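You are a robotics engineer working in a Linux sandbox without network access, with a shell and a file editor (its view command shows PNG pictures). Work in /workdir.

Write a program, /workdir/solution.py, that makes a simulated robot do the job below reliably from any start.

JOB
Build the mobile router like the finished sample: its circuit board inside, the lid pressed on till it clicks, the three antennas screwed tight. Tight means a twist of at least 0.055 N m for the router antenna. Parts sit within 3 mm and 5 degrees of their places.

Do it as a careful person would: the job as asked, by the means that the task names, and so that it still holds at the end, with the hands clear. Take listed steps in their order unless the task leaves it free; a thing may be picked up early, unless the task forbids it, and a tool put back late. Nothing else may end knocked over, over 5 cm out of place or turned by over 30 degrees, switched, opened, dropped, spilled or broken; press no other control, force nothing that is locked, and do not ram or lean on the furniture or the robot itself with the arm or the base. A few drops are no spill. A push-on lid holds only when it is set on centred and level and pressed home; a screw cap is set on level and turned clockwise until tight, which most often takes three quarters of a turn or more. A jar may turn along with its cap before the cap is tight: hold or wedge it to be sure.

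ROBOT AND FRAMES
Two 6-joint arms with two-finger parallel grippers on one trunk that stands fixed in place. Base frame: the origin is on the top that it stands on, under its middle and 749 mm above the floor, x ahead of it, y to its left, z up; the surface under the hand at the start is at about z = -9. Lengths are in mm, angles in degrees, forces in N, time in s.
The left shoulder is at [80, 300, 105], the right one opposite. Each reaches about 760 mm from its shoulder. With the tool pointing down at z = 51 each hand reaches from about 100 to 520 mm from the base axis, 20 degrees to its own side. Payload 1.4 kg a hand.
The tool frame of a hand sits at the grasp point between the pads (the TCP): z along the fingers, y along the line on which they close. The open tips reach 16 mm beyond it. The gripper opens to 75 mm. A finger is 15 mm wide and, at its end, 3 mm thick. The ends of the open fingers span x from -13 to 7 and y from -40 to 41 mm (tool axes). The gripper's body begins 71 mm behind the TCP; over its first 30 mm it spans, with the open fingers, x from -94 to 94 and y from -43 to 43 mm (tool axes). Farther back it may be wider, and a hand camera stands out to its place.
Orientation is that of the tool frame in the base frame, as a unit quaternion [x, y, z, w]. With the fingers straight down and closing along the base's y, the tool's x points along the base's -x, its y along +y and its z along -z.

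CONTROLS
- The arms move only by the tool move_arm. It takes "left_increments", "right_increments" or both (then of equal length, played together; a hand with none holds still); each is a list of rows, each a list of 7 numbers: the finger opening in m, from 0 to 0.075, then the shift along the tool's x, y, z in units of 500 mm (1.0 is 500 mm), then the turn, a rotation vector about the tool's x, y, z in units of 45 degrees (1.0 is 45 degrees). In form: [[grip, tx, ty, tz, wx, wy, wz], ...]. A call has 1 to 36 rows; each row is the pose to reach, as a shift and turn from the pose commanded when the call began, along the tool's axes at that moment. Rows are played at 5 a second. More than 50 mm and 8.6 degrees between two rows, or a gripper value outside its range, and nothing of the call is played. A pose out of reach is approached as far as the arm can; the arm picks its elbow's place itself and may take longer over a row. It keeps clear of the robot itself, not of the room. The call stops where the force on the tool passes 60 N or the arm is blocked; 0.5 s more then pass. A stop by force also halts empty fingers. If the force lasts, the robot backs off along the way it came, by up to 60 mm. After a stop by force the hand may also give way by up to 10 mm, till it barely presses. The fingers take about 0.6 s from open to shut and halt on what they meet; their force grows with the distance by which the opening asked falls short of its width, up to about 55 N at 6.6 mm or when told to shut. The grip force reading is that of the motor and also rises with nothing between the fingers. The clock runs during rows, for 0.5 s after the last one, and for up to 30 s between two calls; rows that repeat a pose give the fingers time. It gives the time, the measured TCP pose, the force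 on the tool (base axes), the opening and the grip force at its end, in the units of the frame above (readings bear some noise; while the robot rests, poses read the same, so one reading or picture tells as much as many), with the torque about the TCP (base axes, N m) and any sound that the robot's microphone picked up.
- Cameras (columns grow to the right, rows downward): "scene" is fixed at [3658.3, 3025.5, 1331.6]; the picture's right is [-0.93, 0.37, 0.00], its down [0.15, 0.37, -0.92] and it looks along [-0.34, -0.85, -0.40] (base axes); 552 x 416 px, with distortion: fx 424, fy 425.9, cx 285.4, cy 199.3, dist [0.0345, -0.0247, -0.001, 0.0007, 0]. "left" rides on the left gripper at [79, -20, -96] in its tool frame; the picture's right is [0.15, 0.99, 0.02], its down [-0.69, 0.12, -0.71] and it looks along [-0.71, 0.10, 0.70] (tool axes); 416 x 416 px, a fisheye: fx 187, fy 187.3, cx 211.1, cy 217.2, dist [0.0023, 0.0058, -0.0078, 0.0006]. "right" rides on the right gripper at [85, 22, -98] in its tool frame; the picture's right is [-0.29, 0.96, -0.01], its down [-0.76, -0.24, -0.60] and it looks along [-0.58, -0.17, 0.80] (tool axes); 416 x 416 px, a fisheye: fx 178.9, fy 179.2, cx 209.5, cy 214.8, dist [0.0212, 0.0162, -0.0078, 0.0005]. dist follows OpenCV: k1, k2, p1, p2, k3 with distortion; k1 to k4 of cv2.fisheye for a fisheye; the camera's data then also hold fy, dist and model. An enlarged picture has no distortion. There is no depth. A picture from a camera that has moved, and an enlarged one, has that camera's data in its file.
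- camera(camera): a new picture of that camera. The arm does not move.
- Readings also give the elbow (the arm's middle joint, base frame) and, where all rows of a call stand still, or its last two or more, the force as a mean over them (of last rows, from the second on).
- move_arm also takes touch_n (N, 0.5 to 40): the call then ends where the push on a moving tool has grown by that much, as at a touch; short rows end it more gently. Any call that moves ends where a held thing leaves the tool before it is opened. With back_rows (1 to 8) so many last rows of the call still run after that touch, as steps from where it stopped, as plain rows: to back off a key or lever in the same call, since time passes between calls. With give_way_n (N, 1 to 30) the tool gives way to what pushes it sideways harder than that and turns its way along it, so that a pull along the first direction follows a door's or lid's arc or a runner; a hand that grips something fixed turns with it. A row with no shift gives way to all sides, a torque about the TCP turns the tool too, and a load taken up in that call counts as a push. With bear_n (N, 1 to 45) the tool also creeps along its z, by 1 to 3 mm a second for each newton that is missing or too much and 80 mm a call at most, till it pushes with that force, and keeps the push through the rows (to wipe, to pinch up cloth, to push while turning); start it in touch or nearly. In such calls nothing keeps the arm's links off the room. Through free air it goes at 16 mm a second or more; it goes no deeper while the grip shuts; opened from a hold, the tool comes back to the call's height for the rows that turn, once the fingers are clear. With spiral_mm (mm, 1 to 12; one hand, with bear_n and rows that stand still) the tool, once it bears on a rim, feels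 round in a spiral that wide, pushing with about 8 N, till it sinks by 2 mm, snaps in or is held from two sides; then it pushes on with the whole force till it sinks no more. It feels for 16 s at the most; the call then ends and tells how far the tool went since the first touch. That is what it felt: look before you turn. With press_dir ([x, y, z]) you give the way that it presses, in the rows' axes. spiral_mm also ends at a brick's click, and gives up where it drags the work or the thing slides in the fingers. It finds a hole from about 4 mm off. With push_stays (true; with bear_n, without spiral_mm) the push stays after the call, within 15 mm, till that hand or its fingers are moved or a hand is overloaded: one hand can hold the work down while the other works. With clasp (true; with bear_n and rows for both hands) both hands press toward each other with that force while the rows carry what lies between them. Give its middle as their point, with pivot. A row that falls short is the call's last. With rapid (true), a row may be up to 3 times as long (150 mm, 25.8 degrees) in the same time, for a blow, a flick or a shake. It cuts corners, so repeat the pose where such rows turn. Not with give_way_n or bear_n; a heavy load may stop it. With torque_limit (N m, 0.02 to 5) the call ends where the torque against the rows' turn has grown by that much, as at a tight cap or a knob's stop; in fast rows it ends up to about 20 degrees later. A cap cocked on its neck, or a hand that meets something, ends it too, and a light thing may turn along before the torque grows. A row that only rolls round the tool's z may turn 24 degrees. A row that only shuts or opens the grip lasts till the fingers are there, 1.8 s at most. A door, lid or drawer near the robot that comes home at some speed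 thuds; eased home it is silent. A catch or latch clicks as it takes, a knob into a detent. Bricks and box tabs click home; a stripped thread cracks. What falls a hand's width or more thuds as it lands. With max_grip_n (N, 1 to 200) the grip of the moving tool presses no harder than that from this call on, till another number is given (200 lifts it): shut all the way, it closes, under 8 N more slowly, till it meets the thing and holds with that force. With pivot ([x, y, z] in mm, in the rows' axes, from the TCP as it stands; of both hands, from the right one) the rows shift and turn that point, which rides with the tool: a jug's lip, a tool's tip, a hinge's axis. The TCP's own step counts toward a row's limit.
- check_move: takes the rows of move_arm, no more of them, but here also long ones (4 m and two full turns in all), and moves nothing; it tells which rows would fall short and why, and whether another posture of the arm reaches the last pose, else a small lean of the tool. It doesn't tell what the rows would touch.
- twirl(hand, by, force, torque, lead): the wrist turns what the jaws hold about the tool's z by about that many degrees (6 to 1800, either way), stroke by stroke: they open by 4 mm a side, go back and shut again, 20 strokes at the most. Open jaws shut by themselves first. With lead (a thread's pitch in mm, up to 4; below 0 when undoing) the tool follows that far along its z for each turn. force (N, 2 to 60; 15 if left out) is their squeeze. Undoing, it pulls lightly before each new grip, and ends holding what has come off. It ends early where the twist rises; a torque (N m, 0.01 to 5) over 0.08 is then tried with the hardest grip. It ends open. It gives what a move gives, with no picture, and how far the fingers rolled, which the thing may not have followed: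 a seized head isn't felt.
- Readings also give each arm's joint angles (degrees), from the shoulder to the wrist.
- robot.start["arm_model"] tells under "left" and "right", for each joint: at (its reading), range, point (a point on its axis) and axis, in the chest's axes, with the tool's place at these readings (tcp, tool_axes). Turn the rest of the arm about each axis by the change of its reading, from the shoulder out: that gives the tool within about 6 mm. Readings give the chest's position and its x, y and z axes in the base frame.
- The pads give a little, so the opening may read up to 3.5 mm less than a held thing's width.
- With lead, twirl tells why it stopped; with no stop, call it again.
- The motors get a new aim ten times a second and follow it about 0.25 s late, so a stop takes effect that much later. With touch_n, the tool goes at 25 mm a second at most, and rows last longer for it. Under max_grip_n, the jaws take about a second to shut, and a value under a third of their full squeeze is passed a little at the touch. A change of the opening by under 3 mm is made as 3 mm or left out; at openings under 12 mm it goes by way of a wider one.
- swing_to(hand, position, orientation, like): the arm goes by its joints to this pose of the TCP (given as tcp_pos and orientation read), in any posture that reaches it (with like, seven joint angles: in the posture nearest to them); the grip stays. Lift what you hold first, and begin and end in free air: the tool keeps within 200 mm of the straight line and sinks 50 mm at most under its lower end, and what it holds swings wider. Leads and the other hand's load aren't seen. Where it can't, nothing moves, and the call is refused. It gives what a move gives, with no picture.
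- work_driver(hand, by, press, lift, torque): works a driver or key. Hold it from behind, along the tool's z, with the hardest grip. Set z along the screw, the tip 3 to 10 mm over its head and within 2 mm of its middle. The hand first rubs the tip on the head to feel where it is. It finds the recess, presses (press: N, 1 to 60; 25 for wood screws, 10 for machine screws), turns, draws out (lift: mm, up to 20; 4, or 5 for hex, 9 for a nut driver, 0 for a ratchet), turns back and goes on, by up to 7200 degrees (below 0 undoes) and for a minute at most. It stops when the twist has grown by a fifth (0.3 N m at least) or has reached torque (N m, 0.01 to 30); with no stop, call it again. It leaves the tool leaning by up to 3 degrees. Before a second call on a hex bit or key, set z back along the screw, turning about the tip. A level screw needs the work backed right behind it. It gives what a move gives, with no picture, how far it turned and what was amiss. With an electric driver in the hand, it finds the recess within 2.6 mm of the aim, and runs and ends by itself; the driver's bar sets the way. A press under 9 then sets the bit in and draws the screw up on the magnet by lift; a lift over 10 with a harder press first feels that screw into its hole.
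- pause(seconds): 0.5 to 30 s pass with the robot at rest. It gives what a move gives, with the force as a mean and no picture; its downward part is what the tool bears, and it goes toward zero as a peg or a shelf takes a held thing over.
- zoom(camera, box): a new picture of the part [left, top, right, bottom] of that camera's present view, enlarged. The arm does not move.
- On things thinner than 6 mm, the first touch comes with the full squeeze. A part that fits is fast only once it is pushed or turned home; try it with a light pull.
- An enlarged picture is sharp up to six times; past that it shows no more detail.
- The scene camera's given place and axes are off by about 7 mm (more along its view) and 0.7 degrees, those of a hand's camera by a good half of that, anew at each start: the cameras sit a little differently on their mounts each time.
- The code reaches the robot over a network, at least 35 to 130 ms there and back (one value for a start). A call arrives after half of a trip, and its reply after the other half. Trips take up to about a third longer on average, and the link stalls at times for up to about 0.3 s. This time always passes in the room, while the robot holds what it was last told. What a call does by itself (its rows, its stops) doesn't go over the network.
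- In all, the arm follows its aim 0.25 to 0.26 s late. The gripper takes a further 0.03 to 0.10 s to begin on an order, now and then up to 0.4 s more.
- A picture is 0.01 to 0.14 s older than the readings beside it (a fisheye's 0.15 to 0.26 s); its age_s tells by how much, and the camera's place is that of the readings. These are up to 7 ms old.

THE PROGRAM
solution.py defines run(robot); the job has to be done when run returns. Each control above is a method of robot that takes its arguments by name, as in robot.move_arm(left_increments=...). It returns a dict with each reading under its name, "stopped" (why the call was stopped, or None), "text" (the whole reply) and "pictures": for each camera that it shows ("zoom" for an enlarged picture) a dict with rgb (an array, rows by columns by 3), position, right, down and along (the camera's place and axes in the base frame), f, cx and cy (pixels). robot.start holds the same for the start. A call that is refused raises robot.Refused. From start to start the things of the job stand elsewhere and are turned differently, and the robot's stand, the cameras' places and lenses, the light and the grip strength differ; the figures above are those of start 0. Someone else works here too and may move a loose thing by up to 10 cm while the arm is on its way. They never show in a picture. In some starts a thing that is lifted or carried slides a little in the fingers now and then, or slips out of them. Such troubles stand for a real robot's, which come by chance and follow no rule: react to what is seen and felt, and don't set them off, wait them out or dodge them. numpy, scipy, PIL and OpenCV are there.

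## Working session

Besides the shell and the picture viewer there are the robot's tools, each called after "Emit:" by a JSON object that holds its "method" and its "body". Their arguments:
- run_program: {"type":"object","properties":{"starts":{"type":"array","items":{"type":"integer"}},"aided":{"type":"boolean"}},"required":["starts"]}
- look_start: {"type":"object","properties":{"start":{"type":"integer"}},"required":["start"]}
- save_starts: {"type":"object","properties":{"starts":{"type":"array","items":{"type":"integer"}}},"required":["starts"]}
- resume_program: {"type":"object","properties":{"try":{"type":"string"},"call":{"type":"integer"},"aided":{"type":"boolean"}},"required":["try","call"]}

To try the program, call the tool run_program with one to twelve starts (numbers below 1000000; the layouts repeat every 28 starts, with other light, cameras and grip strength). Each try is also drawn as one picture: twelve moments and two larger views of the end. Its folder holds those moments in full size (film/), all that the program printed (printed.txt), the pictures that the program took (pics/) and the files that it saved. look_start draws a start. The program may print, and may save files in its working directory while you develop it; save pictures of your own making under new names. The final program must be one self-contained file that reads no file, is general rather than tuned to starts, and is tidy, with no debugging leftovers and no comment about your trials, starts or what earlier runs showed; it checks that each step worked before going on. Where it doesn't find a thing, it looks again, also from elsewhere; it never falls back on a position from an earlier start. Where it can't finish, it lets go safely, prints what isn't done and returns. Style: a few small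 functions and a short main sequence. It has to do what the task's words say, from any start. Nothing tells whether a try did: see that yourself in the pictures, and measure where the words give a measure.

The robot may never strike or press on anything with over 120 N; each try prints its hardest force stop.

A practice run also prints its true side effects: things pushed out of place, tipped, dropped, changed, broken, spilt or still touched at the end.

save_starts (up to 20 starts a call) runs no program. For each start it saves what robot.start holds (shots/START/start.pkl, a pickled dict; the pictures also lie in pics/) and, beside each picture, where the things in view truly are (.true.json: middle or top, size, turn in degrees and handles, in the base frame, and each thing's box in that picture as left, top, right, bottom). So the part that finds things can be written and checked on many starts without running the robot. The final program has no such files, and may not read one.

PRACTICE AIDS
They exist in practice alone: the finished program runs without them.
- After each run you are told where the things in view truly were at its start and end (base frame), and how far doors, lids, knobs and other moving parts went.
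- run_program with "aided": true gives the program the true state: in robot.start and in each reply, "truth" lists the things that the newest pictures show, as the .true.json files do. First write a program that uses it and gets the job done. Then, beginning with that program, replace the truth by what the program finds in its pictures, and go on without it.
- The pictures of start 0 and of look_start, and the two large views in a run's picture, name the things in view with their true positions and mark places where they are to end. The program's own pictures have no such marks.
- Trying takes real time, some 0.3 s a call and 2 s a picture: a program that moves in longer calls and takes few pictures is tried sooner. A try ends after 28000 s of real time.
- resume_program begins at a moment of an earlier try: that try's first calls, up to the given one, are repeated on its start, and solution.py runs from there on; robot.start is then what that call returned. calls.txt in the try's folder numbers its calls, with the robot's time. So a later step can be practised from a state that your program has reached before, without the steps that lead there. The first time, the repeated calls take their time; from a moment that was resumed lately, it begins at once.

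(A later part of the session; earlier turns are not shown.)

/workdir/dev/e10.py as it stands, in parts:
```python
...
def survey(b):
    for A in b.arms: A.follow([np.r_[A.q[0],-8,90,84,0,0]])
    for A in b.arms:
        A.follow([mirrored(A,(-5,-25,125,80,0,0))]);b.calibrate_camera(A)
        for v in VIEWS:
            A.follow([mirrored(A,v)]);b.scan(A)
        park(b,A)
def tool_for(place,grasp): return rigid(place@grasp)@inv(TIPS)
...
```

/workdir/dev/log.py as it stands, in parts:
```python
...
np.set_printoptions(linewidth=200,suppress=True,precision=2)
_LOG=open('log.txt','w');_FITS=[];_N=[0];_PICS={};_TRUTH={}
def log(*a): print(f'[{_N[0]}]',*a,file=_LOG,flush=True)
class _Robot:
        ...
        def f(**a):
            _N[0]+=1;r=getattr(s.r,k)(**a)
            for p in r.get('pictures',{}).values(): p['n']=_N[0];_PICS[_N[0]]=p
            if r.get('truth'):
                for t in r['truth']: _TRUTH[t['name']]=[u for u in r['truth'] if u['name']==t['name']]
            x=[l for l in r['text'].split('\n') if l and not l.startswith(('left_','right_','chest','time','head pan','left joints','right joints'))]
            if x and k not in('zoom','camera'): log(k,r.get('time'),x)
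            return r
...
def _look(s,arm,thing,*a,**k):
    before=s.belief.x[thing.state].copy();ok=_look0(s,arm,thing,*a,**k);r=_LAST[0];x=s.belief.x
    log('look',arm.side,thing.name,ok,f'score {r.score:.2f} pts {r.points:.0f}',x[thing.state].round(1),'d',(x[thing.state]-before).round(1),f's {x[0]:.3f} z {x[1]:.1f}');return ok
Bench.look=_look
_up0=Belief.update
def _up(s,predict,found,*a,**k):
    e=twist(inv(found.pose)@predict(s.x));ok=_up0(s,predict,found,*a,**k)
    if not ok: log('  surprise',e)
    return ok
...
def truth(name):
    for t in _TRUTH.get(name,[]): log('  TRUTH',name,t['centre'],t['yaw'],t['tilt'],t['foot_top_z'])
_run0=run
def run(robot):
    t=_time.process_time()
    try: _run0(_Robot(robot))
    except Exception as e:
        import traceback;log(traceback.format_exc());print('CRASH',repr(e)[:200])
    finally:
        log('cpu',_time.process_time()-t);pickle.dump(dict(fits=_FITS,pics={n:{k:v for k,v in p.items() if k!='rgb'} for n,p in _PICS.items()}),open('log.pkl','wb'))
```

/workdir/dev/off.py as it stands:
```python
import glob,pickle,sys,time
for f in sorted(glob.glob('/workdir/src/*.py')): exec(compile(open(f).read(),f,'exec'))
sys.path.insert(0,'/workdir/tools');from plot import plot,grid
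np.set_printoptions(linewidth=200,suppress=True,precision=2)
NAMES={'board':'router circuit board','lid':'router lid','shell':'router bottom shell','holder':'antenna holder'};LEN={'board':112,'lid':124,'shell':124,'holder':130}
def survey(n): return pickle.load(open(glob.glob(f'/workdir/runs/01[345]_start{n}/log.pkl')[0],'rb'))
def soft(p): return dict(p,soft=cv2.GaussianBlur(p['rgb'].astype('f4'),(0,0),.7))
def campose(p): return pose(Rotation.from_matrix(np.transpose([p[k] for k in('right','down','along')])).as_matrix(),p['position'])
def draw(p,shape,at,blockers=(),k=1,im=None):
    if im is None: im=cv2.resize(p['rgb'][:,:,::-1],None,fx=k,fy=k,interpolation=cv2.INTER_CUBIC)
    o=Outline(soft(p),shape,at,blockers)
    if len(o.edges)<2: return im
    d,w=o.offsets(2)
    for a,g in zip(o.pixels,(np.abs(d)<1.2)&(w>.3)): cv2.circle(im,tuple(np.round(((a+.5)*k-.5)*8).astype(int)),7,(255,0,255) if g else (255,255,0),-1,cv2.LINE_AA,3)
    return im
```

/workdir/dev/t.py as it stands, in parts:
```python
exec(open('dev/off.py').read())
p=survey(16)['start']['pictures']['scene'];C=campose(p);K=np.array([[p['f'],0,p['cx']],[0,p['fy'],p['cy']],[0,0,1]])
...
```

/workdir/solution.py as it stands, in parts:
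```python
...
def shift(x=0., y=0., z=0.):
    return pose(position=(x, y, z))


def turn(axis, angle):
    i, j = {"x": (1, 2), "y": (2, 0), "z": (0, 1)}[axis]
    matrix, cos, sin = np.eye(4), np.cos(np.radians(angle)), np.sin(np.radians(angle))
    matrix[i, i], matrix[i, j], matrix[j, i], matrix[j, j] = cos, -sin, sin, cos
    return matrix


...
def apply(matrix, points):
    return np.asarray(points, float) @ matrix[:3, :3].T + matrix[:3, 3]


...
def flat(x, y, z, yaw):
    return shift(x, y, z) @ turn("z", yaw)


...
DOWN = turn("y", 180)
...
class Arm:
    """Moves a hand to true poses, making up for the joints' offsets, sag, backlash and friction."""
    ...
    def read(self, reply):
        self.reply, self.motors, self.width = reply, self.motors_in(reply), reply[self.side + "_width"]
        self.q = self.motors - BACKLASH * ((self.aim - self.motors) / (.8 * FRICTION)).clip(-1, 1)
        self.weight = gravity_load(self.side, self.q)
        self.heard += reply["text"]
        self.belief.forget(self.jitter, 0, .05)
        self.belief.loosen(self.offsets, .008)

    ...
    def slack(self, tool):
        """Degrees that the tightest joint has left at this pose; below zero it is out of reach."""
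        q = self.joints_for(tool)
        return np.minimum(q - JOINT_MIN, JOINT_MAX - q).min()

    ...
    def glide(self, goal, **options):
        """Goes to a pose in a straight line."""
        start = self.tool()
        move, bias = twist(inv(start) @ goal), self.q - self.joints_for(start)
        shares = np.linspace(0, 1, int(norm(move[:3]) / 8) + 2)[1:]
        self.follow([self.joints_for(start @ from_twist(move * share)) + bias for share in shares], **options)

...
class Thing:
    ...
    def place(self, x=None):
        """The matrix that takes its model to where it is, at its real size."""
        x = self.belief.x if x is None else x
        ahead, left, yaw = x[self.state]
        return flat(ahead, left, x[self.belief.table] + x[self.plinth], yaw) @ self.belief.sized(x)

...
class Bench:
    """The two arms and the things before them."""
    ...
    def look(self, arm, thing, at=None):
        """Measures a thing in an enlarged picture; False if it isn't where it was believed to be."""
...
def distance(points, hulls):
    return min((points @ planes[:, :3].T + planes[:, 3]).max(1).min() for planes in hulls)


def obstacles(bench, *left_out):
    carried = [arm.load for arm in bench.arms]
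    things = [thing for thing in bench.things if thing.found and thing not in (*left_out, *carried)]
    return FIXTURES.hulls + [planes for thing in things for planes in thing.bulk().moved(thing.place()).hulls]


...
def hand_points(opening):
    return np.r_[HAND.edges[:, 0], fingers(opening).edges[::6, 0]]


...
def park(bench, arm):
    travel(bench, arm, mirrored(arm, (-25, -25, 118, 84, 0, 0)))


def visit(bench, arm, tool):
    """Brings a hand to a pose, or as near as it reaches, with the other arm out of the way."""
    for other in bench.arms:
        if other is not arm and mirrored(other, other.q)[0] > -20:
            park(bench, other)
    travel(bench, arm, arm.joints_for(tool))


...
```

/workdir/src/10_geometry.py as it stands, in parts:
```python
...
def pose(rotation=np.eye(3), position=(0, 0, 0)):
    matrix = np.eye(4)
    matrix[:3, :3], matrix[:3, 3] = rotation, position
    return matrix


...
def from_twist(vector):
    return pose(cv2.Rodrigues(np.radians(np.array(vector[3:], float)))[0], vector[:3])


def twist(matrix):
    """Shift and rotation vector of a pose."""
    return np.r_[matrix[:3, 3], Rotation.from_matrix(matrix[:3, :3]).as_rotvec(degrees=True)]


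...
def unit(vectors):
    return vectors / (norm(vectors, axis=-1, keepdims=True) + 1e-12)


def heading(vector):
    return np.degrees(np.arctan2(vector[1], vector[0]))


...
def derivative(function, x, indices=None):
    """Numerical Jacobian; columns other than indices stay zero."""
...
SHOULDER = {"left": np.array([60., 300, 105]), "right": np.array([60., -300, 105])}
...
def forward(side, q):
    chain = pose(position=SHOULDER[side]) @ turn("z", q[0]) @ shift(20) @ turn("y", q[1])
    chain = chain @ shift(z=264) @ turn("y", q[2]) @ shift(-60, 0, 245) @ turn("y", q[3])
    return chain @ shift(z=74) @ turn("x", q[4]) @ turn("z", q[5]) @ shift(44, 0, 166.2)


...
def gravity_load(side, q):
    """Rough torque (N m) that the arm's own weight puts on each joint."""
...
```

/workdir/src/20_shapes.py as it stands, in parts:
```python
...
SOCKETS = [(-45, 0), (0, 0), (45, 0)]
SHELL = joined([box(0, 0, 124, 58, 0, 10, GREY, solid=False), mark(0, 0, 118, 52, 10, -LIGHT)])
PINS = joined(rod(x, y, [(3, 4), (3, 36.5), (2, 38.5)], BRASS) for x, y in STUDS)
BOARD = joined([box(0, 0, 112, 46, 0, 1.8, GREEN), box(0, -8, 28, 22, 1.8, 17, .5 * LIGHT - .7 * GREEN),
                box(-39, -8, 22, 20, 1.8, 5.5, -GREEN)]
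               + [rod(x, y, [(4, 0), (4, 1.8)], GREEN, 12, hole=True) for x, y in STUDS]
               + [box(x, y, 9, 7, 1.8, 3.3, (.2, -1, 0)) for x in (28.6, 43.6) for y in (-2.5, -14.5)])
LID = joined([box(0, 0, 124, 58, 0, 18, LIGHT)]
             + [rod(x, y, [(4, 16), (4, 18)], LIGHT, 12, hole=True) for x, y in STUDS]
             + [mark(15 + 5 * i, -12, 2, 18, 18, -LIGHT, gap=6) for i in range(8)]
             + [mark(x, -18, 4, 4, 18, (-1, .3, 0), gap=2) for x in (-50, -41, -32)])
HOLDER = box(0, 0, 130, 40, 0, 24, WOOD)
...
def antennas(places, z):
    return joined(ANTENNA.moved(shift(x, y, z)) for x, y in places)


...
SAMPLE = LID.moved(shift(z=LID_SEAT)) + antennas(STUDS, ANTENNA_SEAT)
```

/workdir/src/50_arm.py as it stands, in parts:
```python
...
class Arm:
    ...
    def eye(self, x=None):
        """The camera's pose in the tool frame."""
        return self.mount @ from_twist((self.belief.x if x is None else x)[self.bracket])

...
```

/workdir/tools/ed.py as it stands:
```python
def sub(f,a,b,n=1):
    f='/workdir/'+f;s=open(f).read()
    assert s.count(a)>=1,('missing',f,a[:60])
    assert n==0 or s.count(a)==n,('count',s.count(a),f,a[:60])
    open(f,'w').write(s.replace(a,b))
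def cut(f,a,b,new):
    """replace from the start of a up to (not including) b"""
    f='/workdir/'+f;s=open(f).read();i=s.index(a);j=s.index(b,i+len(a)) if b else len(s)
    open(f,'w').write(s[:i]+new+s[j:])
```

View /workdir/v/t.jpg

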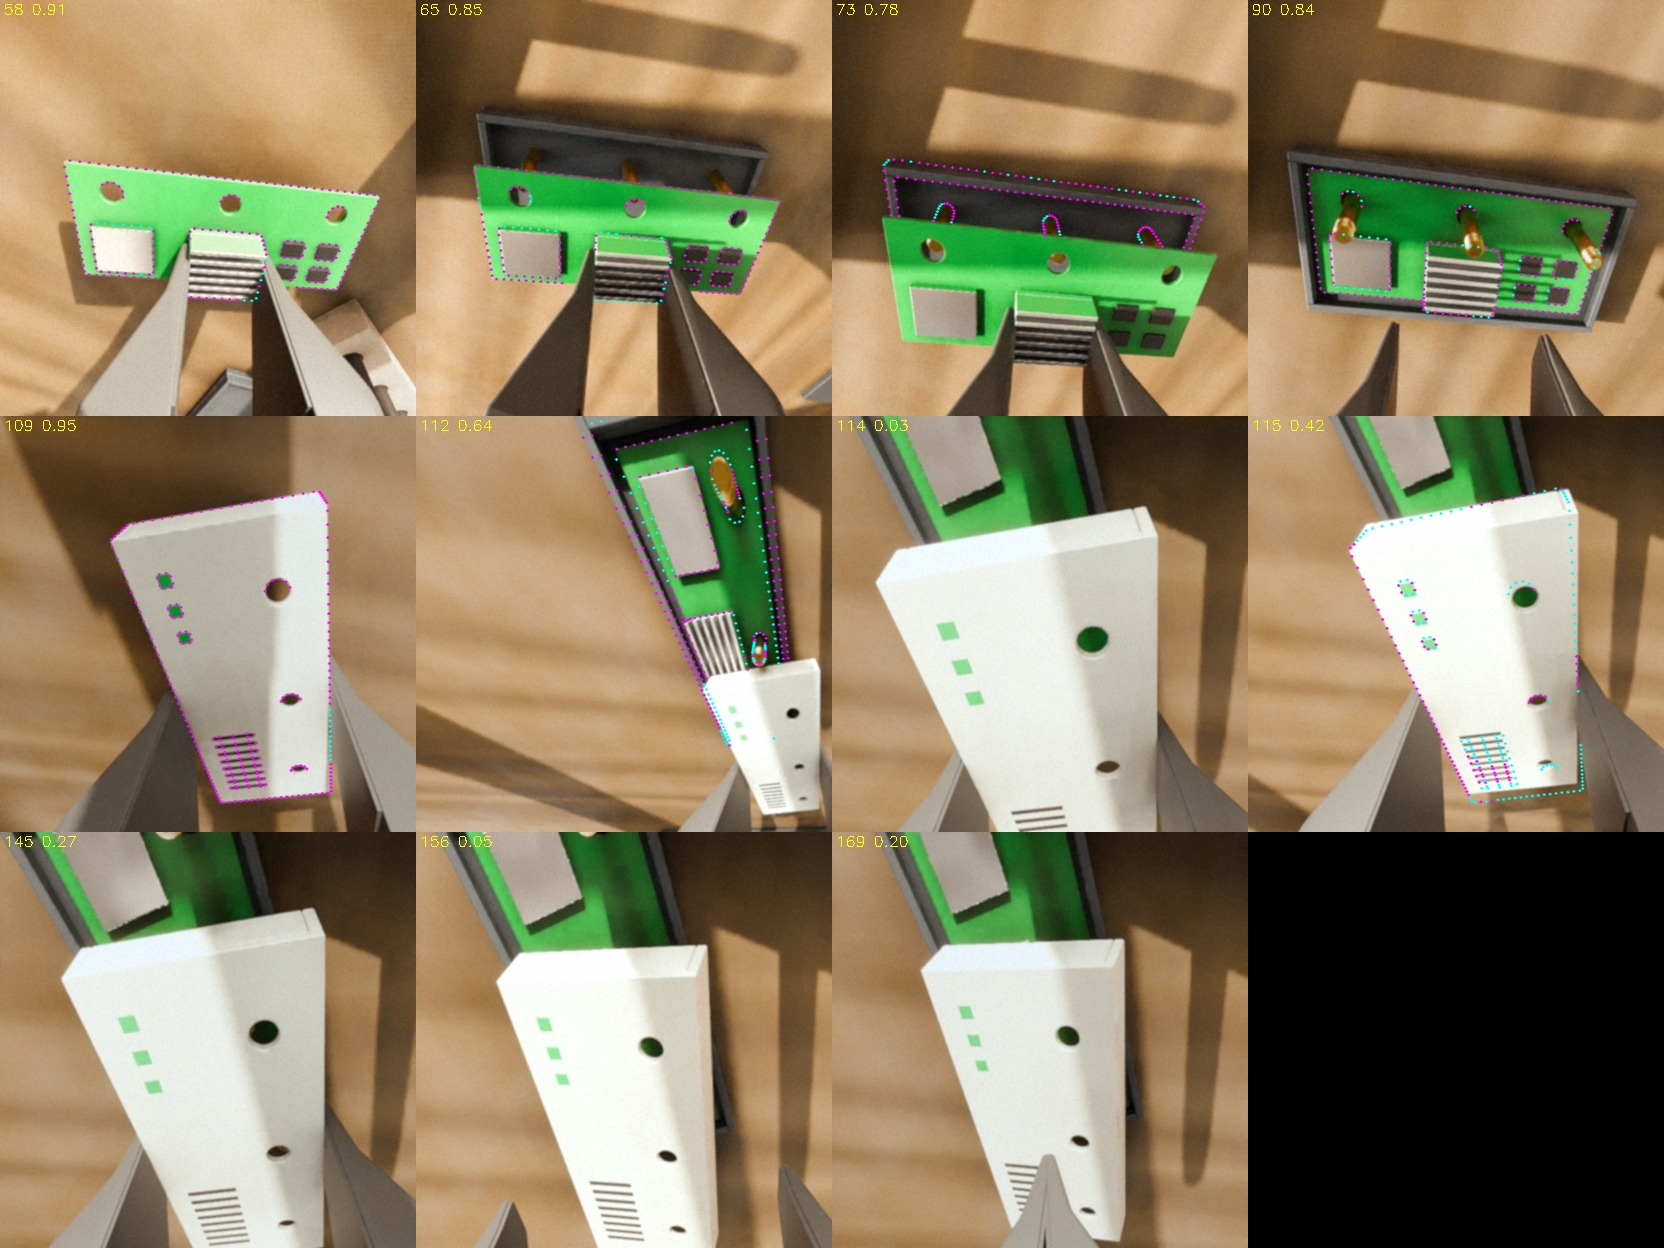

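```bash
cd /workdir && python3 - <<'EOF'
exec(open('/workdir/tools/ed.py').read())
sub('dev/log.py',"r=_LAST[0];x=s.belief.x\n","r=_LAST[0];x=s.belief.x\n    _OBS.append(dict(n=_N[0],side=arm.side,q=arm.q.copy(),motors=arm.motors.copy(),aim=arm.aim.copy(),thing=thing.name,fit=tuple(r),ok=ok,mount=arm.mount,bracket=x[arm.bracket].copy(),load=bool(arm.load)))\n")
sub('dev/log.py',"_TRUTH={}\n","_TRUTH={};_OBS=[];_MOV=[]\n_play0=Arm.play\ndef _play(s,aims,**k):\n    q,a=s.q.copy(),s.aim.copy();r=_play0(s,aims,**k);_MOV.append(dict(n=_N[0],side=s.side,q0=q,a0=a,aims=np.array(aims),q=s.q.copy()));return r\nArm.play=_play\n")
sub('dev/log.py',"dict(fits=_FITS,","dict(obs=_OBS,mov=_MOV,truth=_TRUTH,fits=_FITS,")
EOF
sed -n '1,/^def state/p' dev/e10.py > dev/e11.py; cat >> dev/e11.py <<'EOF'
def run(robot):
    b=Bench(robot);survey(b)
    for A in b.arms:
        for T in (b.router,b.lid):
            for a in (0,90,180,270):
                g=shift(0,0,65)@turn('z',a)@DOWN;G=tool_for(T.place(),g)
                if A.slack(G)>1 and distance(apply(G,hand_points(75)),obstacles(b))>22:
                    visit(b,A,G);b.look(A,T)
        for k,sp in enumerate((.05,.1,.2,.8,.05,.1,.2,.8)):
            G=flat(290+k*4,(330+k*15)*(1 if A.side=='left' else -1),105-k*3,k*15-50)@DOWN
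            if distance(apply(shift(z=-30)@G,hand_points(75)),obstacles(b))<20 or A.slack(G)<1: continue
            visit(b,A,G)
            for d in ((0,0,-8),(0,0,-20),(5,5,-20),(-5,5,-20),(0,0,0)): A.glide(shift(*d)@G,speed=sp,rest=2);_MOV[-1]['tag']=(sp,d)
        park(b,A)
EOF
cat src/*.py dev/e11.py dev/log.py > solution.py
```

```text
(no output)
```

Emit:
{"method": "run_program", "body": {"starts": [16,22,5,11,23,27], "aided": true}}

```text
start 16: the program ran to its end; ended at 333 s after 178 calls; force stops 0; side effects: none; picture: runs/018_start16/film.png
truly, at the start (base frame, mm): router bottom shell middle [194.0, -105.0, 15.0], turned 107.0 degrees; router circuit board middle [382.0, -285.0, 4.0], turned -85.0 degrees; router lid middle [373.0, -23.0, 5.0], turned -114.0 degrees; router antenna middle [142.0, 175.0, 40.0], turned 134.0 degrees; router antenna middle [167.0, 138.0, 40.0], turned 34.0 degrees; router antenna middle [191.0, 102.0, 40.0], turned 61.0 degrees; antenna holder middle [167.0, 138.0, 8.0], turned -56.0 degrees
truly, at the end (base frame, mm): router bottom shell middle [194.0, -105.0, 15.0], turned 107.0 degrees; router circuit board middle [382.0, -285.0, 4.0], turned -85.0 degrees; router lid middle [373.0, -23.0, 5.0], turned -114.0 degrees; router antenna middle [142.0, 175.0, 40.0], turned 134.0 degrees; router antenna middle [167.0, 138.0, 40.0], turned 34.0 degrees; router antenna middle [191.0, 102.0, 40.0], turned 61.0 degrees; antenna holder middle [167.0, 138.0, 8.0], turned -56.0 degrees

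start 22: the program ran to its end; ended at 257 s after 140 calls; force stops 0; side effects: none; picture: runs/018_start22/film.png
truly, at the start (base frame, mm): router bottom shell middle [271.0, 78.0, 12.0], turned 19.0 degrees; router lid middle [336.0, -178.0, 2.0], turned 23.0 degrees; antenna holder middle [158.0, 100.0, 4.0], turned -95.0 degrees
truly, at the end (base frame, mm): router bottom shell middle [271.0, 78.0, 12.0], turned 19.0 degrees; router circuit board middle [153.0, -51.0, 1.0], turned 130.0 degrees; router lid middle [336.0, -178.0, 2.0], turned 23.0 degrees; router antenna middle [162.0, 143.0, 36.0], turned 97.0 degrees; router antenna middle [158.0, 100.0, 36.0], turned -99.0 degrees; router antenna middle [154.0, 57.0, 36.0], turned -162.0 degrees; antenna holder middle [158.0, 100.0, 4.0], turned -95.0 degrees

start 5: the program ran to its end; ended at 251 s after 137 calls; force stops 0; side effects: none; picture: runs/018_start5/film.png
truly, at the start (base frame, mm): router bottom shell middle [269.0, 72.0, 16.0], turned -166.0 degrees; router circuit board middle [166.0, -30.0, 5.0], turned -98.0 degrees; router lid middle [303.0, -87.0, 6.0], turned 105.0 degrees
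truly, at the end (base frame, mm): router bottom shell middle [269.0, 72.0, 16.0], turned -166.0 degrees; router circuit board middle [166.0, -30.0, 5.0], turned -98.0 degrees; router lid middle [303.0, -87.0, 6.0], turned 105.0 degrees; router antenna middle [89.0, 149.0, 40.0], turned -2.0 degrees; router antenna middle [80.0, 107.0, 40.0], turned -115.0 degrees; router antenna middle [71.0, 65.0, 40.0], turned -50.0 degrees; antenna holder middle [80.0, 107.0, 8.0], turned -102.0 degrees

start 11: the program ran to its end; ended at 310 s after 171 calls; force stops 0; side effects: none; picture: runs/018_start11/film.png
truly, at the start (base frame, mm): router bottom shell middle [319.0, -8.0, 18.0], turned -168.0 degrees; router circuit board middle [323.0, -164.0, 7.0], turned -100.0 degrees; router lid middle [148.0, -3.0, 8.0], turned 84.0 degrees; router antenna middle [275.0, 180.0, 43.0], turned 36.0 degrees; antenna holder middle [245.0, 147.0, 11.0], turned -133.0 degrees
truly, at the end (base frame, mm): router bottom shell middle [319.0, -8.0, 18.0], turned -168.0 degrees; router circuit board middle [323.0, -164.0, 7.0], turned -100.0 degrees; router lid middle [148.0, -3.0, 8.0], turned 84.0 degrees; router antenna middle [275.0, 180.0, 43.0], turned 36.0 degrees; router antenna middle [245.0, 147.0, 43.0], turned -30.0 degrees; router antenna middle [215.0, 115.0, 43.0], turned -106.0 degrees; antenna holder middle [245.0, 147.0, 11.0], turned -133.0 degrees

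start 23: the program ran to its end; ended at 318 s after 178 calls; force stops 0; side effects: none; picture: runs/018_start23/film.png
truly, at the start (base frame, mm): router bottom shell middle [300.0, -11.0, 15.0], turned -125.0 degrees; router circuit board middle [219.0, -224.0, 4.0], turned -73.0 degrees; router lid middle [327.0, -269.0, 4.0], turned -78.0 degrees; router antenna middle [249.0, 232.0, 40.0], turned -34.0 degrees; router antenna middle [246.0, 187.0, 40.0], turned 134.0 degrees; router antenna middle [242.0, 142.0, 40.0], turned 67.0 degrees; antenna holder middle [246.0, 187.0, 7.0], turned -94.0 degrees
truly, at the end (base frame, mm): router bottom shell middle [300.0, -11.0, 15.0], turned -125.0 degrees; router circuit board middle [219.0, -224.0, 4.0], turned -73.0 degrees; router lid middle [327.0, -269.0, 4.0], turned -78.0 degrees; router antenna middle [249.0, 232.0, 40.0], turned -34.0 degrees; router antenna middle [246.0, 187.0, 40.0], turned 134.0 degrees; router antenna middle [242.0, 142.0, 40.0], turned 67.0 degrees; antenna holder middle [246.0, 187.0, 7.0], turned -94.0 degrees

start 27: the program ran to its end; ended at 332 s after 180 calls; force stops 0; side effects: none; picture: runs/018_start27/film.png
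truly, at the start (base frame, mm): router bottom shell middle [315.0, 13.0, 13.0], turned -71.0 degrees; router circuit board middle [384.0, -240.0, 2.0], turned 80.0 degrees; router lid middle [250.0, -127.0, 2.0], turned 34.0 degrees; antenna holder middle [109.0, 58.0, 5.0], turned -53.0 degrees
truly, at the end (base frame, mm): router bottom shell middle [315.0, 13.0, 13.0], turned -71.0 degrees; router circuit board middle [384.0, -240.0, 2.0], turned 80.0 degrees; router lid middle [250.0, -127.0, 2.0], turned 34.0 degrees; router antenna middle [82.0, 94.0, 38.0], turned 124.0 degrees; router antenna middle [109.0, 58.0, 38.0], turned 87.0 degrees; router antenna middle [136.0, 22.0, 38.0], turned 107.0 degrees; antenna holder middle [109.0, 58.0, 5.0], turned -53.0 degrees
```

```bash
cd /workdir && cat > dev/cal3.py <<'EOF'
exec(open('dev/off.py').read())
from scipy.optimize import least_squares
rows=[];ALL=[]
for run in sorted(glob.glob('runs/018_*')):
    L=pickle.load(open(run+'/log.pkl','rb'));O=[o for o in L['obs'] if o['ok']];tr={k:L['truth'][v][0] for k,v in NAMES.items()}
    names=['sample',*NAMES];S={'left':0,'right':16}
    mean=np.r_[np.tile(np.r_[[0]*6,.13,.15,1,1,[0]*6],2),1,-4.5,23,400,200,-90,np.ravel([[*tr[k]['centre'][:2],tr[k]['yaw']] for k in NAMES])]
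    sig=np.r_[np.tile(np.r_[[2.2]*6,.15,.15,.4,.4,[.4]*3,[.2]*3],2),.04,4,5,[200]*15]
    for o in O[::-1]: mean[S[o['side']]+10:S[o['side']]+16]=o['bracket'];o['g']=gravity_load(o['side'],o['q']);o['back']=inv(o['fit'][0])
    def cam(x,o):
        a=x[S[o['side']]:];return forward(o['side'],o['q']+a[:6]+np.r_[0,a[6:10],0]*o['g'])@o['mount']@from_twist(a[10:16])@pose(np.eye(3)*x[32])
    for o in O:
        i=35+3*names.index(o['thing']);y=heading((cam(mean,o)@o['fit'][0])[:,0])
        if abs((y-mean[i+2]+180)%360-180)>90: mean[i+2]+=180
        d=np.r_[.004*o['back'][:3,3],0,0,0];o['L']=np.linalg.cholesky(inv(o['fit'][3]/2+np.outer(d,d)+np.diag(np.square([.4,.4,.4,.2,.2,.15])))).T
    def err(x,o):
        i=35+3*names.index(o['thing']);return twist(o['back']@inv(cam(x,o))@flat(x[i],x[i+1],x[33]+x[34]*(i==35),x[i+2])@pose(np.eye(3)*x[32]))
    r=least_squares(lambda u:np.r_[np.concatenate([o['L']@err(mean+u*sig,o) for o in O]),u],np.zeros(50),max_nfev=12,x_scale='jac');x=mean+r.x*sig;sd=np.sqrt(np.diag(inv(r.jac.T@r.jac)))*sig
    print(run[-2:],len(O),'chi2/n %.1f'%(2*r.cost/len(O)),'shell err',(x-mean)[44:47],'sd',sd[44:47],'s %.3f %.3f'%(x[32],np.mean([tr[k]['size'][0]/LEN[k] for k in tr])),'z %.1f'%x[33],tr['lid']['foot_top_z'][0],'sag',x[6:10],x[22:26])
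    print('    EKF',[l for l in open(run+'/log.txt') if 'shell' in l][-1][30:].strip(),tr['shell']['centre'],'surprises',sum('surprise' in l for l in open(run+'/log.txt')))
    ALL+=[(o['thing'],norm(o['fit'][0][:3,3]),err(x,o),err(x,o)[:3]@unit(o['back'][:3,3])) for o in O]
    rows+=[dict(m,run=run[-2:]) for m in L['mov'] if 'tag' in m]
for k in names:
    e=np.array([a[2] for a in ALL if a[0]==k]);print(k,e.mean(0),e.std(0),'ray',np.mean([a[3] for a in ALL if a[0]==k]).round(2),np.std([a[3] for a in ALL if a[0]==k]).round(2))
print('lag by joint/direction/speed')
for j in range(6):
    out=[]
    for d in(1,-1):
        for sp in(.05,.1,.2,.8):
            v=[(m['aims'][-1]-m['q'])[j]*d for m in rows if m['tag'][0]==sp and (m['q']-m['q0'])[j]*d>.4];out.append('%.2f±%.2f'%(np.mean(v),np.std(v)) if v else '-')
    print(j,*out)
for j in(1,2,3): print(j,np.array([np.mean([abs(m['aims'][-1]-m['q'])[j] for m in rows if m['run']==r and m['side']==s and abs(m['q']-m['q0'])[j]>.4] or [0]) for r in sorted({m['run'] for m in rows}) for s in S]))
EOF
OMP_NUM_THREADS=1 python3 dev/cal3.py
```

```text
11 29 chi2/n 11.8 shell err [-5.39 -0.79 -0.88] sd [0.36 0.39 0.07] s 0.979 0.984 z -1.0 -1.0 sag [0.1  0.23 0.5  1.23] [0.08 0.16 0.88 1.48]
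    EKF ore 0.95 pts 327 [ 316.3   -9.  -168.8] d [0.2 0.3 0. ] s 0.983 z -3.2 [319.0, -8.0, 18.0] surprises 0
16 27 chi2/n 16.7 shell err [-0.94  6.25  2.45] sd [0.34 0.39 0.08] s 0.975 0.975 z -3.5 -4.0 sag [0.13 0.18 0.62 1.12] [0.07 0.02 0.18 1.12]
    EKF ore 0.94 pts 325 [193.9 -97.6 109.5] d [-0.2 -0.  -0. ] s 0.978 z -5.4 [194.0, -105.0, 15.0] surprises 1
22 25 chi2/n 10.9 shell err [ 4.23  0.24 -1.  ] sd [0.42 0.47 0.08] s 0.961 0.961 z -8.7 -7.0 sag [0.08 0.21 0.78 0.98] [0.11 0.19 1.1  1.13]
    EKF re 0.74 pts 240 [276.8  77.7  18.3] d [0.  0.1 0. ] s 0.965 z -8.1 [271.0, 78.0, 12.0] surprises 0
23 26 chi2/n 7.3 shell err [ 7.23 -1.06  0.22] sd [0.48 0.57 0.08] s 1.002 1.000 z -6.4 -5.0 sag [0.08 0.21 0.6  0.9 ] [0.07 0.29 0.61 1.35]
    EKF ore 0.90 pts 312 [ 307.5  -12.2 -124.8] d [-0.   0.2  0. ] s 1.005 z -7.0 [300.0, -11.0, 15.0] surprises 0
27 31 chi2/n 7.6 shell err [-10.44   3.21   1.21] sd [0.38 0.44 0.07] s 0.989 0.992 z -3.0 -7.0 sag [0.07 0.17 0.62 1.02] [0.11 0.25 0.62 1.15]
    EKF ore 0.79 pts 270 [305.7  15.9 -69.8] d [-0.1  0.  -0. ] s 0.990 z -3.8 [315.0, 13.0, 13.0] surprises 0
t5 28 chi2/n 8.1 shell err [-17.39  -0.65  -0.08] sd [0.4  0.45 0.08] s 0.954 0.957 z -0.1 -3.0 sag [0.05 0.19 0.79 0.98] [0.06 0.14 1.02 1.23]
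    EKF re 0.94 pts 324 [ 252.5   71.9 -166. ] d [ 0.1 -0.   0.1] s 0.956 z -0.1 [269.0, 72.0, 16.0] surprises 0
sample [-0.05 -0.34  0.35  0.34  0.09  0.03] [0.54 0.76 0.42 0.18 0.38 0.11] ray 0.53 0.82
board [-0.08 -0.33  1.47 -0.02  0.03 -0.04] [1.35 1.03 1.32 0.41 0.36 0.11] ray 1.92 1.68
lid [-0.05 -0.08  0.54 -0.15 -0.1   0.  ] [0.54 0.6  1.16 0.39 0.3  0.11] ray 0.47 1.19
shell [-0.19  0.11 -0.88  0.03  0.16  0.01] [0.59 0.66 1.09 0.42 0.37 0.11] ray -0.97 1.05
holder [0.08 0.2  0.67 0.1  0.02 0.01] [0.12 0.32 1.21 0.24 0.34 0.02] ray 0.7 1.25
lag by joint/direction/speed
0 0.62±0.18 0.52±0.22 0.54±0.23 0.57±0.20 0.53±0.17 0.51±0.16 0.52±0.20 0.51±0.19
1 0.78±0.16 0.82±0.15 0.87±0.19 0.87±0.18 1.19±0.22 1.15±0.21 1.18±0.21 1.18±0.17
2 0.88±0.17 0.80±0.19 0.79±0.21 0.82±0.21 1.03±0.16 1.06±0.16 1.06±0.19 1.07±0.23
3 0.52±0.17 0.60±0.18 0.62±0.19 0.58±0.20 0.77±0.21 0.69±0.24 0.69±0.23 0.73±0.20
4 0.67±0.07 - 0.63±0.00 - 0.85±0.00 - - -
5 0.67±0.16 0.59±0.17 0.65±0.22 0.69±0.24 0.56±0.21 0.54±0.22 0.58±0.20 0.60±0.22
1 [0.91 0.86 0.98 0.92 0.98 0.93 1.03 0.95 1.01 0.95 1.03 0.82]
2 [0.92 0.93 0.9  0.9  0.92 0.93 0.91 0.95 0.89 0.88 0.87 0.92]
3 [0.74 0.76 0.65 0.78 0.65 0.6  0.55 0.79 0.59 0.62 0.6  0.7 ]
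```

```bash
cd /workdir && cat > dev/cal4.py <<'EOF'
exec(open('dev/off.py').read())
from scipy.optimize import least_squares
for run in sorted(glob.glob('runs/018_*'))[int(sys.argv[1])::2]:
  L=pickle.load(open(run+'/log.pkl','rb'));O=[o for o in L['obs'] if o['ok']];tr={k:L['truth'][v][0] for k,v in NAMES.items()}
  for use in ('','base','lens','bias','base lens bias'):
    names=['sample',*NAMES];S={'left':0,'right':16};e=1e-4
    mean=np.r_[np.tile(np.r_[[0]*6,.13,.15,1,1,[0]*6],2),1,-4.5,23,400,200,-90,np.ravel([[*tr[k]['centre'][:2],tr[k]['yaw']] for k in NAMES]),[0]*21]
    sig=np.r_[np.tile(np.r_[[2.2]*6,.15,.15,.4,.4,[.4]*3,[.2]*3],2),.04,4,5,[200]*15,np.tile(np.r_[[5,5,5,.5,.5] if 'base' in use else [e]*5,[.01,.01,.01] if 'lens' in use else [e]*3],2),[.004 if 'bias' in use else 1e-7]*5]
    for o in O[::-1]: mean[S[o['side']]+10:S[o['side']]+16]=o['bracket'];o['g']=gravity_load(o['side'],o['q']);o['back']=inv(o['fit'][0])
    def cam(x,o):
        a=x[S[o['side']]:];b=x[50+S[o['side']]//2:];B=shift(*SHOULDER[o['side']])
        return B@from_twist(np.r_[b[:5],0])@inv(B)@forward(o['side'],o['q']+a[:6]+np.r_[0,a[6:10],0]*o['g'])@o['mount']@from_twist(a[10:16])@pose(np.eye(3)*x[32])
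    for o in O:
        i=35+3*names.index(o['thing']);y=heading((cam(mean,o)@o['fit'][0])[:,0])
        if abs((y-mean[i+2]+180)%360-180)>90: mean[i+2]+=180
        d=np.r_[.004*o['back'][:3,3],0,0,0];o['L']=np.linalg.cholesky(inv(o['fit'][3]/2+np.outer(d,d)+np.diag(np.square([.4,.4,.4,.2,.2,.15])))).T
        P={'sample':SAMPLE,'board':BOARD,'lid':LID,'shell':SHELL+PINS,'holder':HOLDER+antennas(SOCKETS,4)}[o['thing']].edges[:,0]
        def pr(t): Q=apply(o['fit'][0]@from_twist(t),P);return (Q[:,:2]/Q[:,2:]).ravel()
        u=pr(np.zeros(6));o['K']=np.linalg.lstsq(derivative(pr,np.zeros(6)),np.c_[u,np.tile(np.eye(2),(len(P),1))],rcond=None)[0]
    def err(x,o):
        k=names.index(o['thing']);i=35+3*k;b=x[50+S[o['side']]//2:]
        return twist(o['back']@inv(cam(x,o))@flat(x[i],x[i+1],x[33]+x[34]*(i==35),x[i+2])@pose(np.eye(3)*x[32]))+o['K']@b[5:8]+np.r_[o['back'][:3,3]*x[66+k],0,0,0]
    r=least_squares(lambda u:np.r_[np.concatenate([o['L']@err(mean+u*sig,o) for o in O]),u],np.zeros(71),max_nfev=8,x_scale='jac');x=mean+r.x*sig
    print(run[-2:],'%-14s'%use,'chi2/n %.1f'%(2*r.cost/len(O)),'err',(x-mean)[38:50].round(0),'z %.1f'%(x[33]-tr['lid']['foot_top_z'][0]))
  print('   ',x[50:55].round(1),x[58:63].round(1),x[55:58]*100,x[63:66]*100,x[66:]*100)
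EOF
export OMP_NUM_THREADS=1; python3 dev/cal4.py 0 >a.txt & python3 dev/cal4.py 1 > b.txt; wait; cat a.txt b.txt | sed 's/  */ /g'; rm a.txt b.txt
```

```text
11 chi2/n 122.1 err [-2. 3. 1. -1. 3. -0. -2. 2. 0. -2. 3. 0.] z -3.9
11 base chi2/n 105.2 err [-1. 2. 1. -1. 2. 0. -1. 2. 0. -3. 3. 0.] z -3.6
11 lens chi2/n 119.1 err [-2. 3. 0. -1. 3. -0. -2. 2. 0. -2. 3. 0.] z -3.7
11 bias chi2/n 105.8 err [-2. 3. 1. -1. 3. -0. -2. 2. 0. -2. 3. 0.] z -3.8
11 base lens bias chi2/n 86.7 err [-1. 2. 1. -1. 2. 0. -1. 2. 0. -3. 3. 0.] z -3.5
 [-1. -0. -0.5 -0.3 -0. ] [ 1.4 -1.6 0.6 -0.2 -0.4] [ 0.02 -0.1 -0.18] [ 0.03 0.54 -0.06] [-4.16 -0.91 -0.12 -0.48 -0.18]
22 chi2/n 3283.3 err [-0. -1. 0. -1. -1. 0. -1. -0. -0. -2. 1. -0.] z 0.2
22 base chi2/n 3023.0 err [ 0. -1. 0. -1. -1. 0. -0. -1. -0. -1. 0. -0.] z 0.9
22 lens chi2/n 3200.9 err [-0. -1. 0. -1. -1. 0. -1. -0. -0. -2. 0. -0.] z 0.4
22 bias chi2/n 3251.5 err [-0. -1. 0. -1. -1. 0. -1. -0. -0. -2. 1. -0.] z 0.3
22 base lens bias chi2/n 2930.6 err [ 0. -1. 0. -1. -1. 0. -0. -1. -0. -1. -0. -0.] z 1.1
 [ 2.2 -3.8 1.2 -0.4 -0.5] [-0.3 0.9 1.7 0.3 -0.1] [ 1.47 0.37 -0.44] [ 0.03 -0.35 -0.31] [-0.94 -1. -1.17 -1.13 -0.42]
27 chi2/n 75.2 err [-3. -1. 0. -3. -1. 1. -3. -1. 1. -4. -4. 1.] z 0.2
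27 base chi2/n 54.2 err [-2. -1. 0. -2. -1. 1. -2. -0. 1. -4. -2. 0.] z 1.0
27 lens chi2/n 65.4 err [-3. -1. 0. -3. -1. 1. -3. -1. 1. -5. -3. 0.] z 0.5
27 bias chi2/n 74.4 err [-3. -1. 0. -3. -1. 1. -3. -1. 1. -4. -4. 1.] z 0.2
27 base lens bias chi2/n 45.5 err [-2. -1. 0. -2. -1. 1. -2. -0. 1. -4. -2. 0.] z 1.1
 [ 2.6 2.6 1.3 0.1 -0.3] [ 0.8 -0.7 1.4 0.2 -0.2] [-1.03 0.1 0.42] [-0.84 -0.41 0.02] [-1.33 -0.42 -0.65 -0.24 -0.45]
16 chi2/n 219.2 err [-1. 0. 0. -2. -2. 0. -1. -5. 0. -2. -1. 1.] z -2.4
16 base chi2/n 181.1 err [-1. 1. 0. -1. -1. 0. -1. -4. 0. -1. 0. 1.] z -1.6
16 lens chi2/n 195.0 err [-1. 1. 1. -2. -2. 0. -1. -5. 0. -3. -1. 1.] z -2.2
16 bias chi2/n 212.2 err [-1. 1. 1. -2. -2. 0. -1. -5. 0. -2. -1. 1.] z -2.2
16 base lens bias chi2/n 149.9 err [-1. 1. 0. -1. -1. 0. -1. -4. 0. -1. 0. 0.] z -1.5
 [ 3. 2.5 1.6 0. -0.2] [-1.3 1.3 0.2 0.4 -0.3] [-1.46 0.33 0.66] [ 0.84 -0.21 -0.59] [-0.88 -1.39 -1.49 -0.57 -0.89]
23 chi2/n 790.2 err [-1. -1. 0. -1. 0. 0. -1. -1. -0. 0. 0. -1.] z -1.4
23 base chi2/n 668.3 err [-1. -1. 0. -1. 0. 1. -1. -1. -0. 1. -1. -1.] z -0.7
23 lens chi2/n 699.9 err [-1. -1. 0. -1. 0. 1. -1. -1. -0. 1. -1. -1.] z -1.2
23 bias chi2/n 789.6 err [-1. -1. 0. -1. 0. 0. -1. -1. -0. 0. 0. -1.] z -1.4
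23 base lens bias chi2/n 596.3 err [-0. -1. 0. -1. 1. 1. -1. -2. -0. 1. -2. -1.] z -0.6
 [ 1.2 -4.5 0.8 -0.5 -0.2] [ 1. 0.7 1.3 0.2 -0.4] [ 1.56 1.19 -0.46] [ 0.8 0.11 -0.59] [-0.02 -0.15 -0.36 -0.24 -0.22]
t5 chi2/n 2589.3 err [-1. 1. -0. -2. 0. -0. -2. -1. -0. -1. -5. -0.] z -1.2
t5 base chi2/n 2476.2 err [-1. 1. -0. -2. -0. -0. -1. -2. -0. -0. -5. -0.] z -1.3
t5 lens chi2/n 2531.3 err [-1. 1. -0. -2. 0. -0. -2. -2. -0. -1. -5. -0.] z -1.4
t5 bias chi2/n 2531.1 err [-1. 1. -0. -2. 0. -0. -2. -1. -0. -1. -5. -0.] z -1.1
t5 base lens bias chi2/n 2367.0 err [-1. 1. -0. -2. -0. -0. -1. -2. -0. -0. -4. -0.] z -1.3
 [ 2. -0.4 -0.5 0.1 -0.1] [ 1.5 -2.8 0.1 -0.2 -0.2] [-0.09 0.45 0.47] [-1.17 0.48 0.33] [-0.82 -1.75 -1.78 -1.76 -1.11]
```

```bash
cd /workdir && python3 - <<'EOF'
exec(open('/workdir/tools/ed.py').read())
sub('dev/cal4.py',"from scipy.optimize import least_squares\n","""def least_squares(f,u,**k):
    for i in range(4):
        J=derivative(lambda v:f(u+v*.01),u*0)*100;u=u-solve(J.T@J,J.T@f(u))
    return type('R',(),dict(x=u,cost=(f(u)**2).sum()/2))
""")
sub('dev/cal4.py',"(x-mean)[38:50]","(x-mean)[41:47]")
EOF
export OMP_NUM_THREADS=1; python3 dev/cal4.py 0 >a.txt & python3 dev/cal4.py 1 > b.txt; wait; cat a.txt b.txt | sed 's/  */ /g'; rm a.txt b.txt
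```

```text
11 chi2/n 11.8 err [-4. 1. -1. -5. -1. -1.] z 0.0
11 base chi2/n 3.9 err [-3. 0. -1. -3. -1. -1.] z -1.3
11 lens chi2/n 11.6 err [-4. 1. -1. -5. -1. -1.] z -0.3
11 bias chi2/n 11.0 err [-4. 1. -1. -5. -1. -1.] z -0.3
11 base lens bias chi2/n 3.3 err [-2. -0. -1. -3. -1. -1.] z -1.5
 [-0.1 1.7 -1.9 0. -0.9] [ 0.1 -1.7 -1.2 -0.1 -0.9] [-0.37 0.07 0.1 ] [ 0.22 -0.17 0.07] [-0.18 -0.26 0.02 0.39 -0.06]
22 chi2/n 10.9 err [ 1. -1. -0. 4. 0. -1.] z -1.7
22 base chi2/n 3.5 err [ 3. 0. -0. 6. 0. -1.] z 0.4
22 lens chi2/n 10.3 err [ 1. -1. -0. 4. -0. -1.] z -1.9
22 bias chi2/n 10.3 err [ 0. -1. -0. 4. -0. -1.] z -1.7
22 base lens bias chi2/n 3.1 err [ 3. -0. -0. 6. 0. -1.] z 0.4
 [-0.8 -0.1 1.3 -0. -0.6] [ 0.8 0. 2. -0.3 -1.1] [-0.23 -0.04 -0.29] [ 0.3 -0.17 0.04] [-0.06 -0.33 0.05 0.26 0. ]
27 chi2/n 7.6 err [ -9. 2. 1. -10. 3. 1.] z 4.0
27 base chi2/n 4.0 err [-8. 2. 1. -9. 3. 1.] z 3.3
27 lens chi2/n 7.5 err [ -9. 2. 1. -10. 3. 1.] z 3.9
27 bias chi2/n 7.2 err [ -9. 2. 1. -10. 3. 1.] z 4.0
27 base lens bias chi2/n 3.6 err [-8. 2. 1. -9. 3. 1.] z 3.3
 [ 0.2 1.1 -1.1 -0. -0.7] [-0.2 -1.1 -0.2 -0.2 -0.6] [-0.01 -0.02 -0.11] [-0.06 -0.03 0.26] [ 0.15 -0.23 -0.16 0.32 -0.19]
16 chi2/n 16.7 err [-5. 15. 2. -1. 6. 2.] z 0.5
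16 base chi2/n 4.2 err [-3. 12. 2. 0. 5. 2.] z 0.3
16 lens chi2/n 16.4 err [-5. 15. 2. -1. 6. 2.] z 0.4
16 bias chi2/n 14.8 err [-6. 15. 2. -1. 6. 2.] z 0.2
16 base lens bias chi2/n 3.9 err [-3. 12. 2. 0. 5. 2.] z 0.3
 [ 2.1 1.8 -2.3 -0.1 -1.4] [-2.1 -1.8 1. 0. -0.8] [0.12 0.12 0.29] [ 0.04 0.03 -0.12] [-0.28 -0.1 -0.08 0.35 0.01]
23 chi2/n 7.3 err [ 7. -1. 0. 7. -1. 0.] z -1.4
23 base chi2/n 3.0 err [ 8. -3. 0. 9. -2. 0.] z -0.5
23 lens chi2/n 7.0 err [ 7. -1. 0. 7. -1. 0.] z -1.3
23 bias chi2/n 6.6 err [ 7. -1. 0. 7. -1. 0.] z -1.1
23 base lens bias chi2/n 2.8 err [ 8. -3. 0. 9. -3. 0.] z -0.4
 [ 0.3 1.1 1.2 0.3 -0.9] [-0.3 -1.1 0.3 -0.1 -0.6] [-0.02 0.08 0.06] [-0.08 -0.21 -0.06] [ 0.01 -0.09 -0.14 0.33 -0.16]
t5 chi2/n 8.1 err [-18. -1. -0. -17. -1. -0.] z 2.9
t5 base chi2/n 4.6 err [-17. -2. -0. -16. -1. -0.] z 1.0
t5 lens chi2/n 7.9 err [-18. -1. -0. -17. -1. -0.] z 2.5
t5 bias chi2/n 7.2 err [-19. -2. -0. -17. -1. -0.] z 2.8
t5 base lens bias chi2/n 3.4 err [-17. -2. -0. -16. -1. -0.] z 0.9
 [ 0.5 0.6 -1.7 0.3 -0.7] [-0.4 -0.7 -2.1 0.1 -0.6] [-0.02 -0.04 -0.02] [ 0.23 -0.02 0.16] [-0. -0.66 -0.15 0.63 0.06]
```

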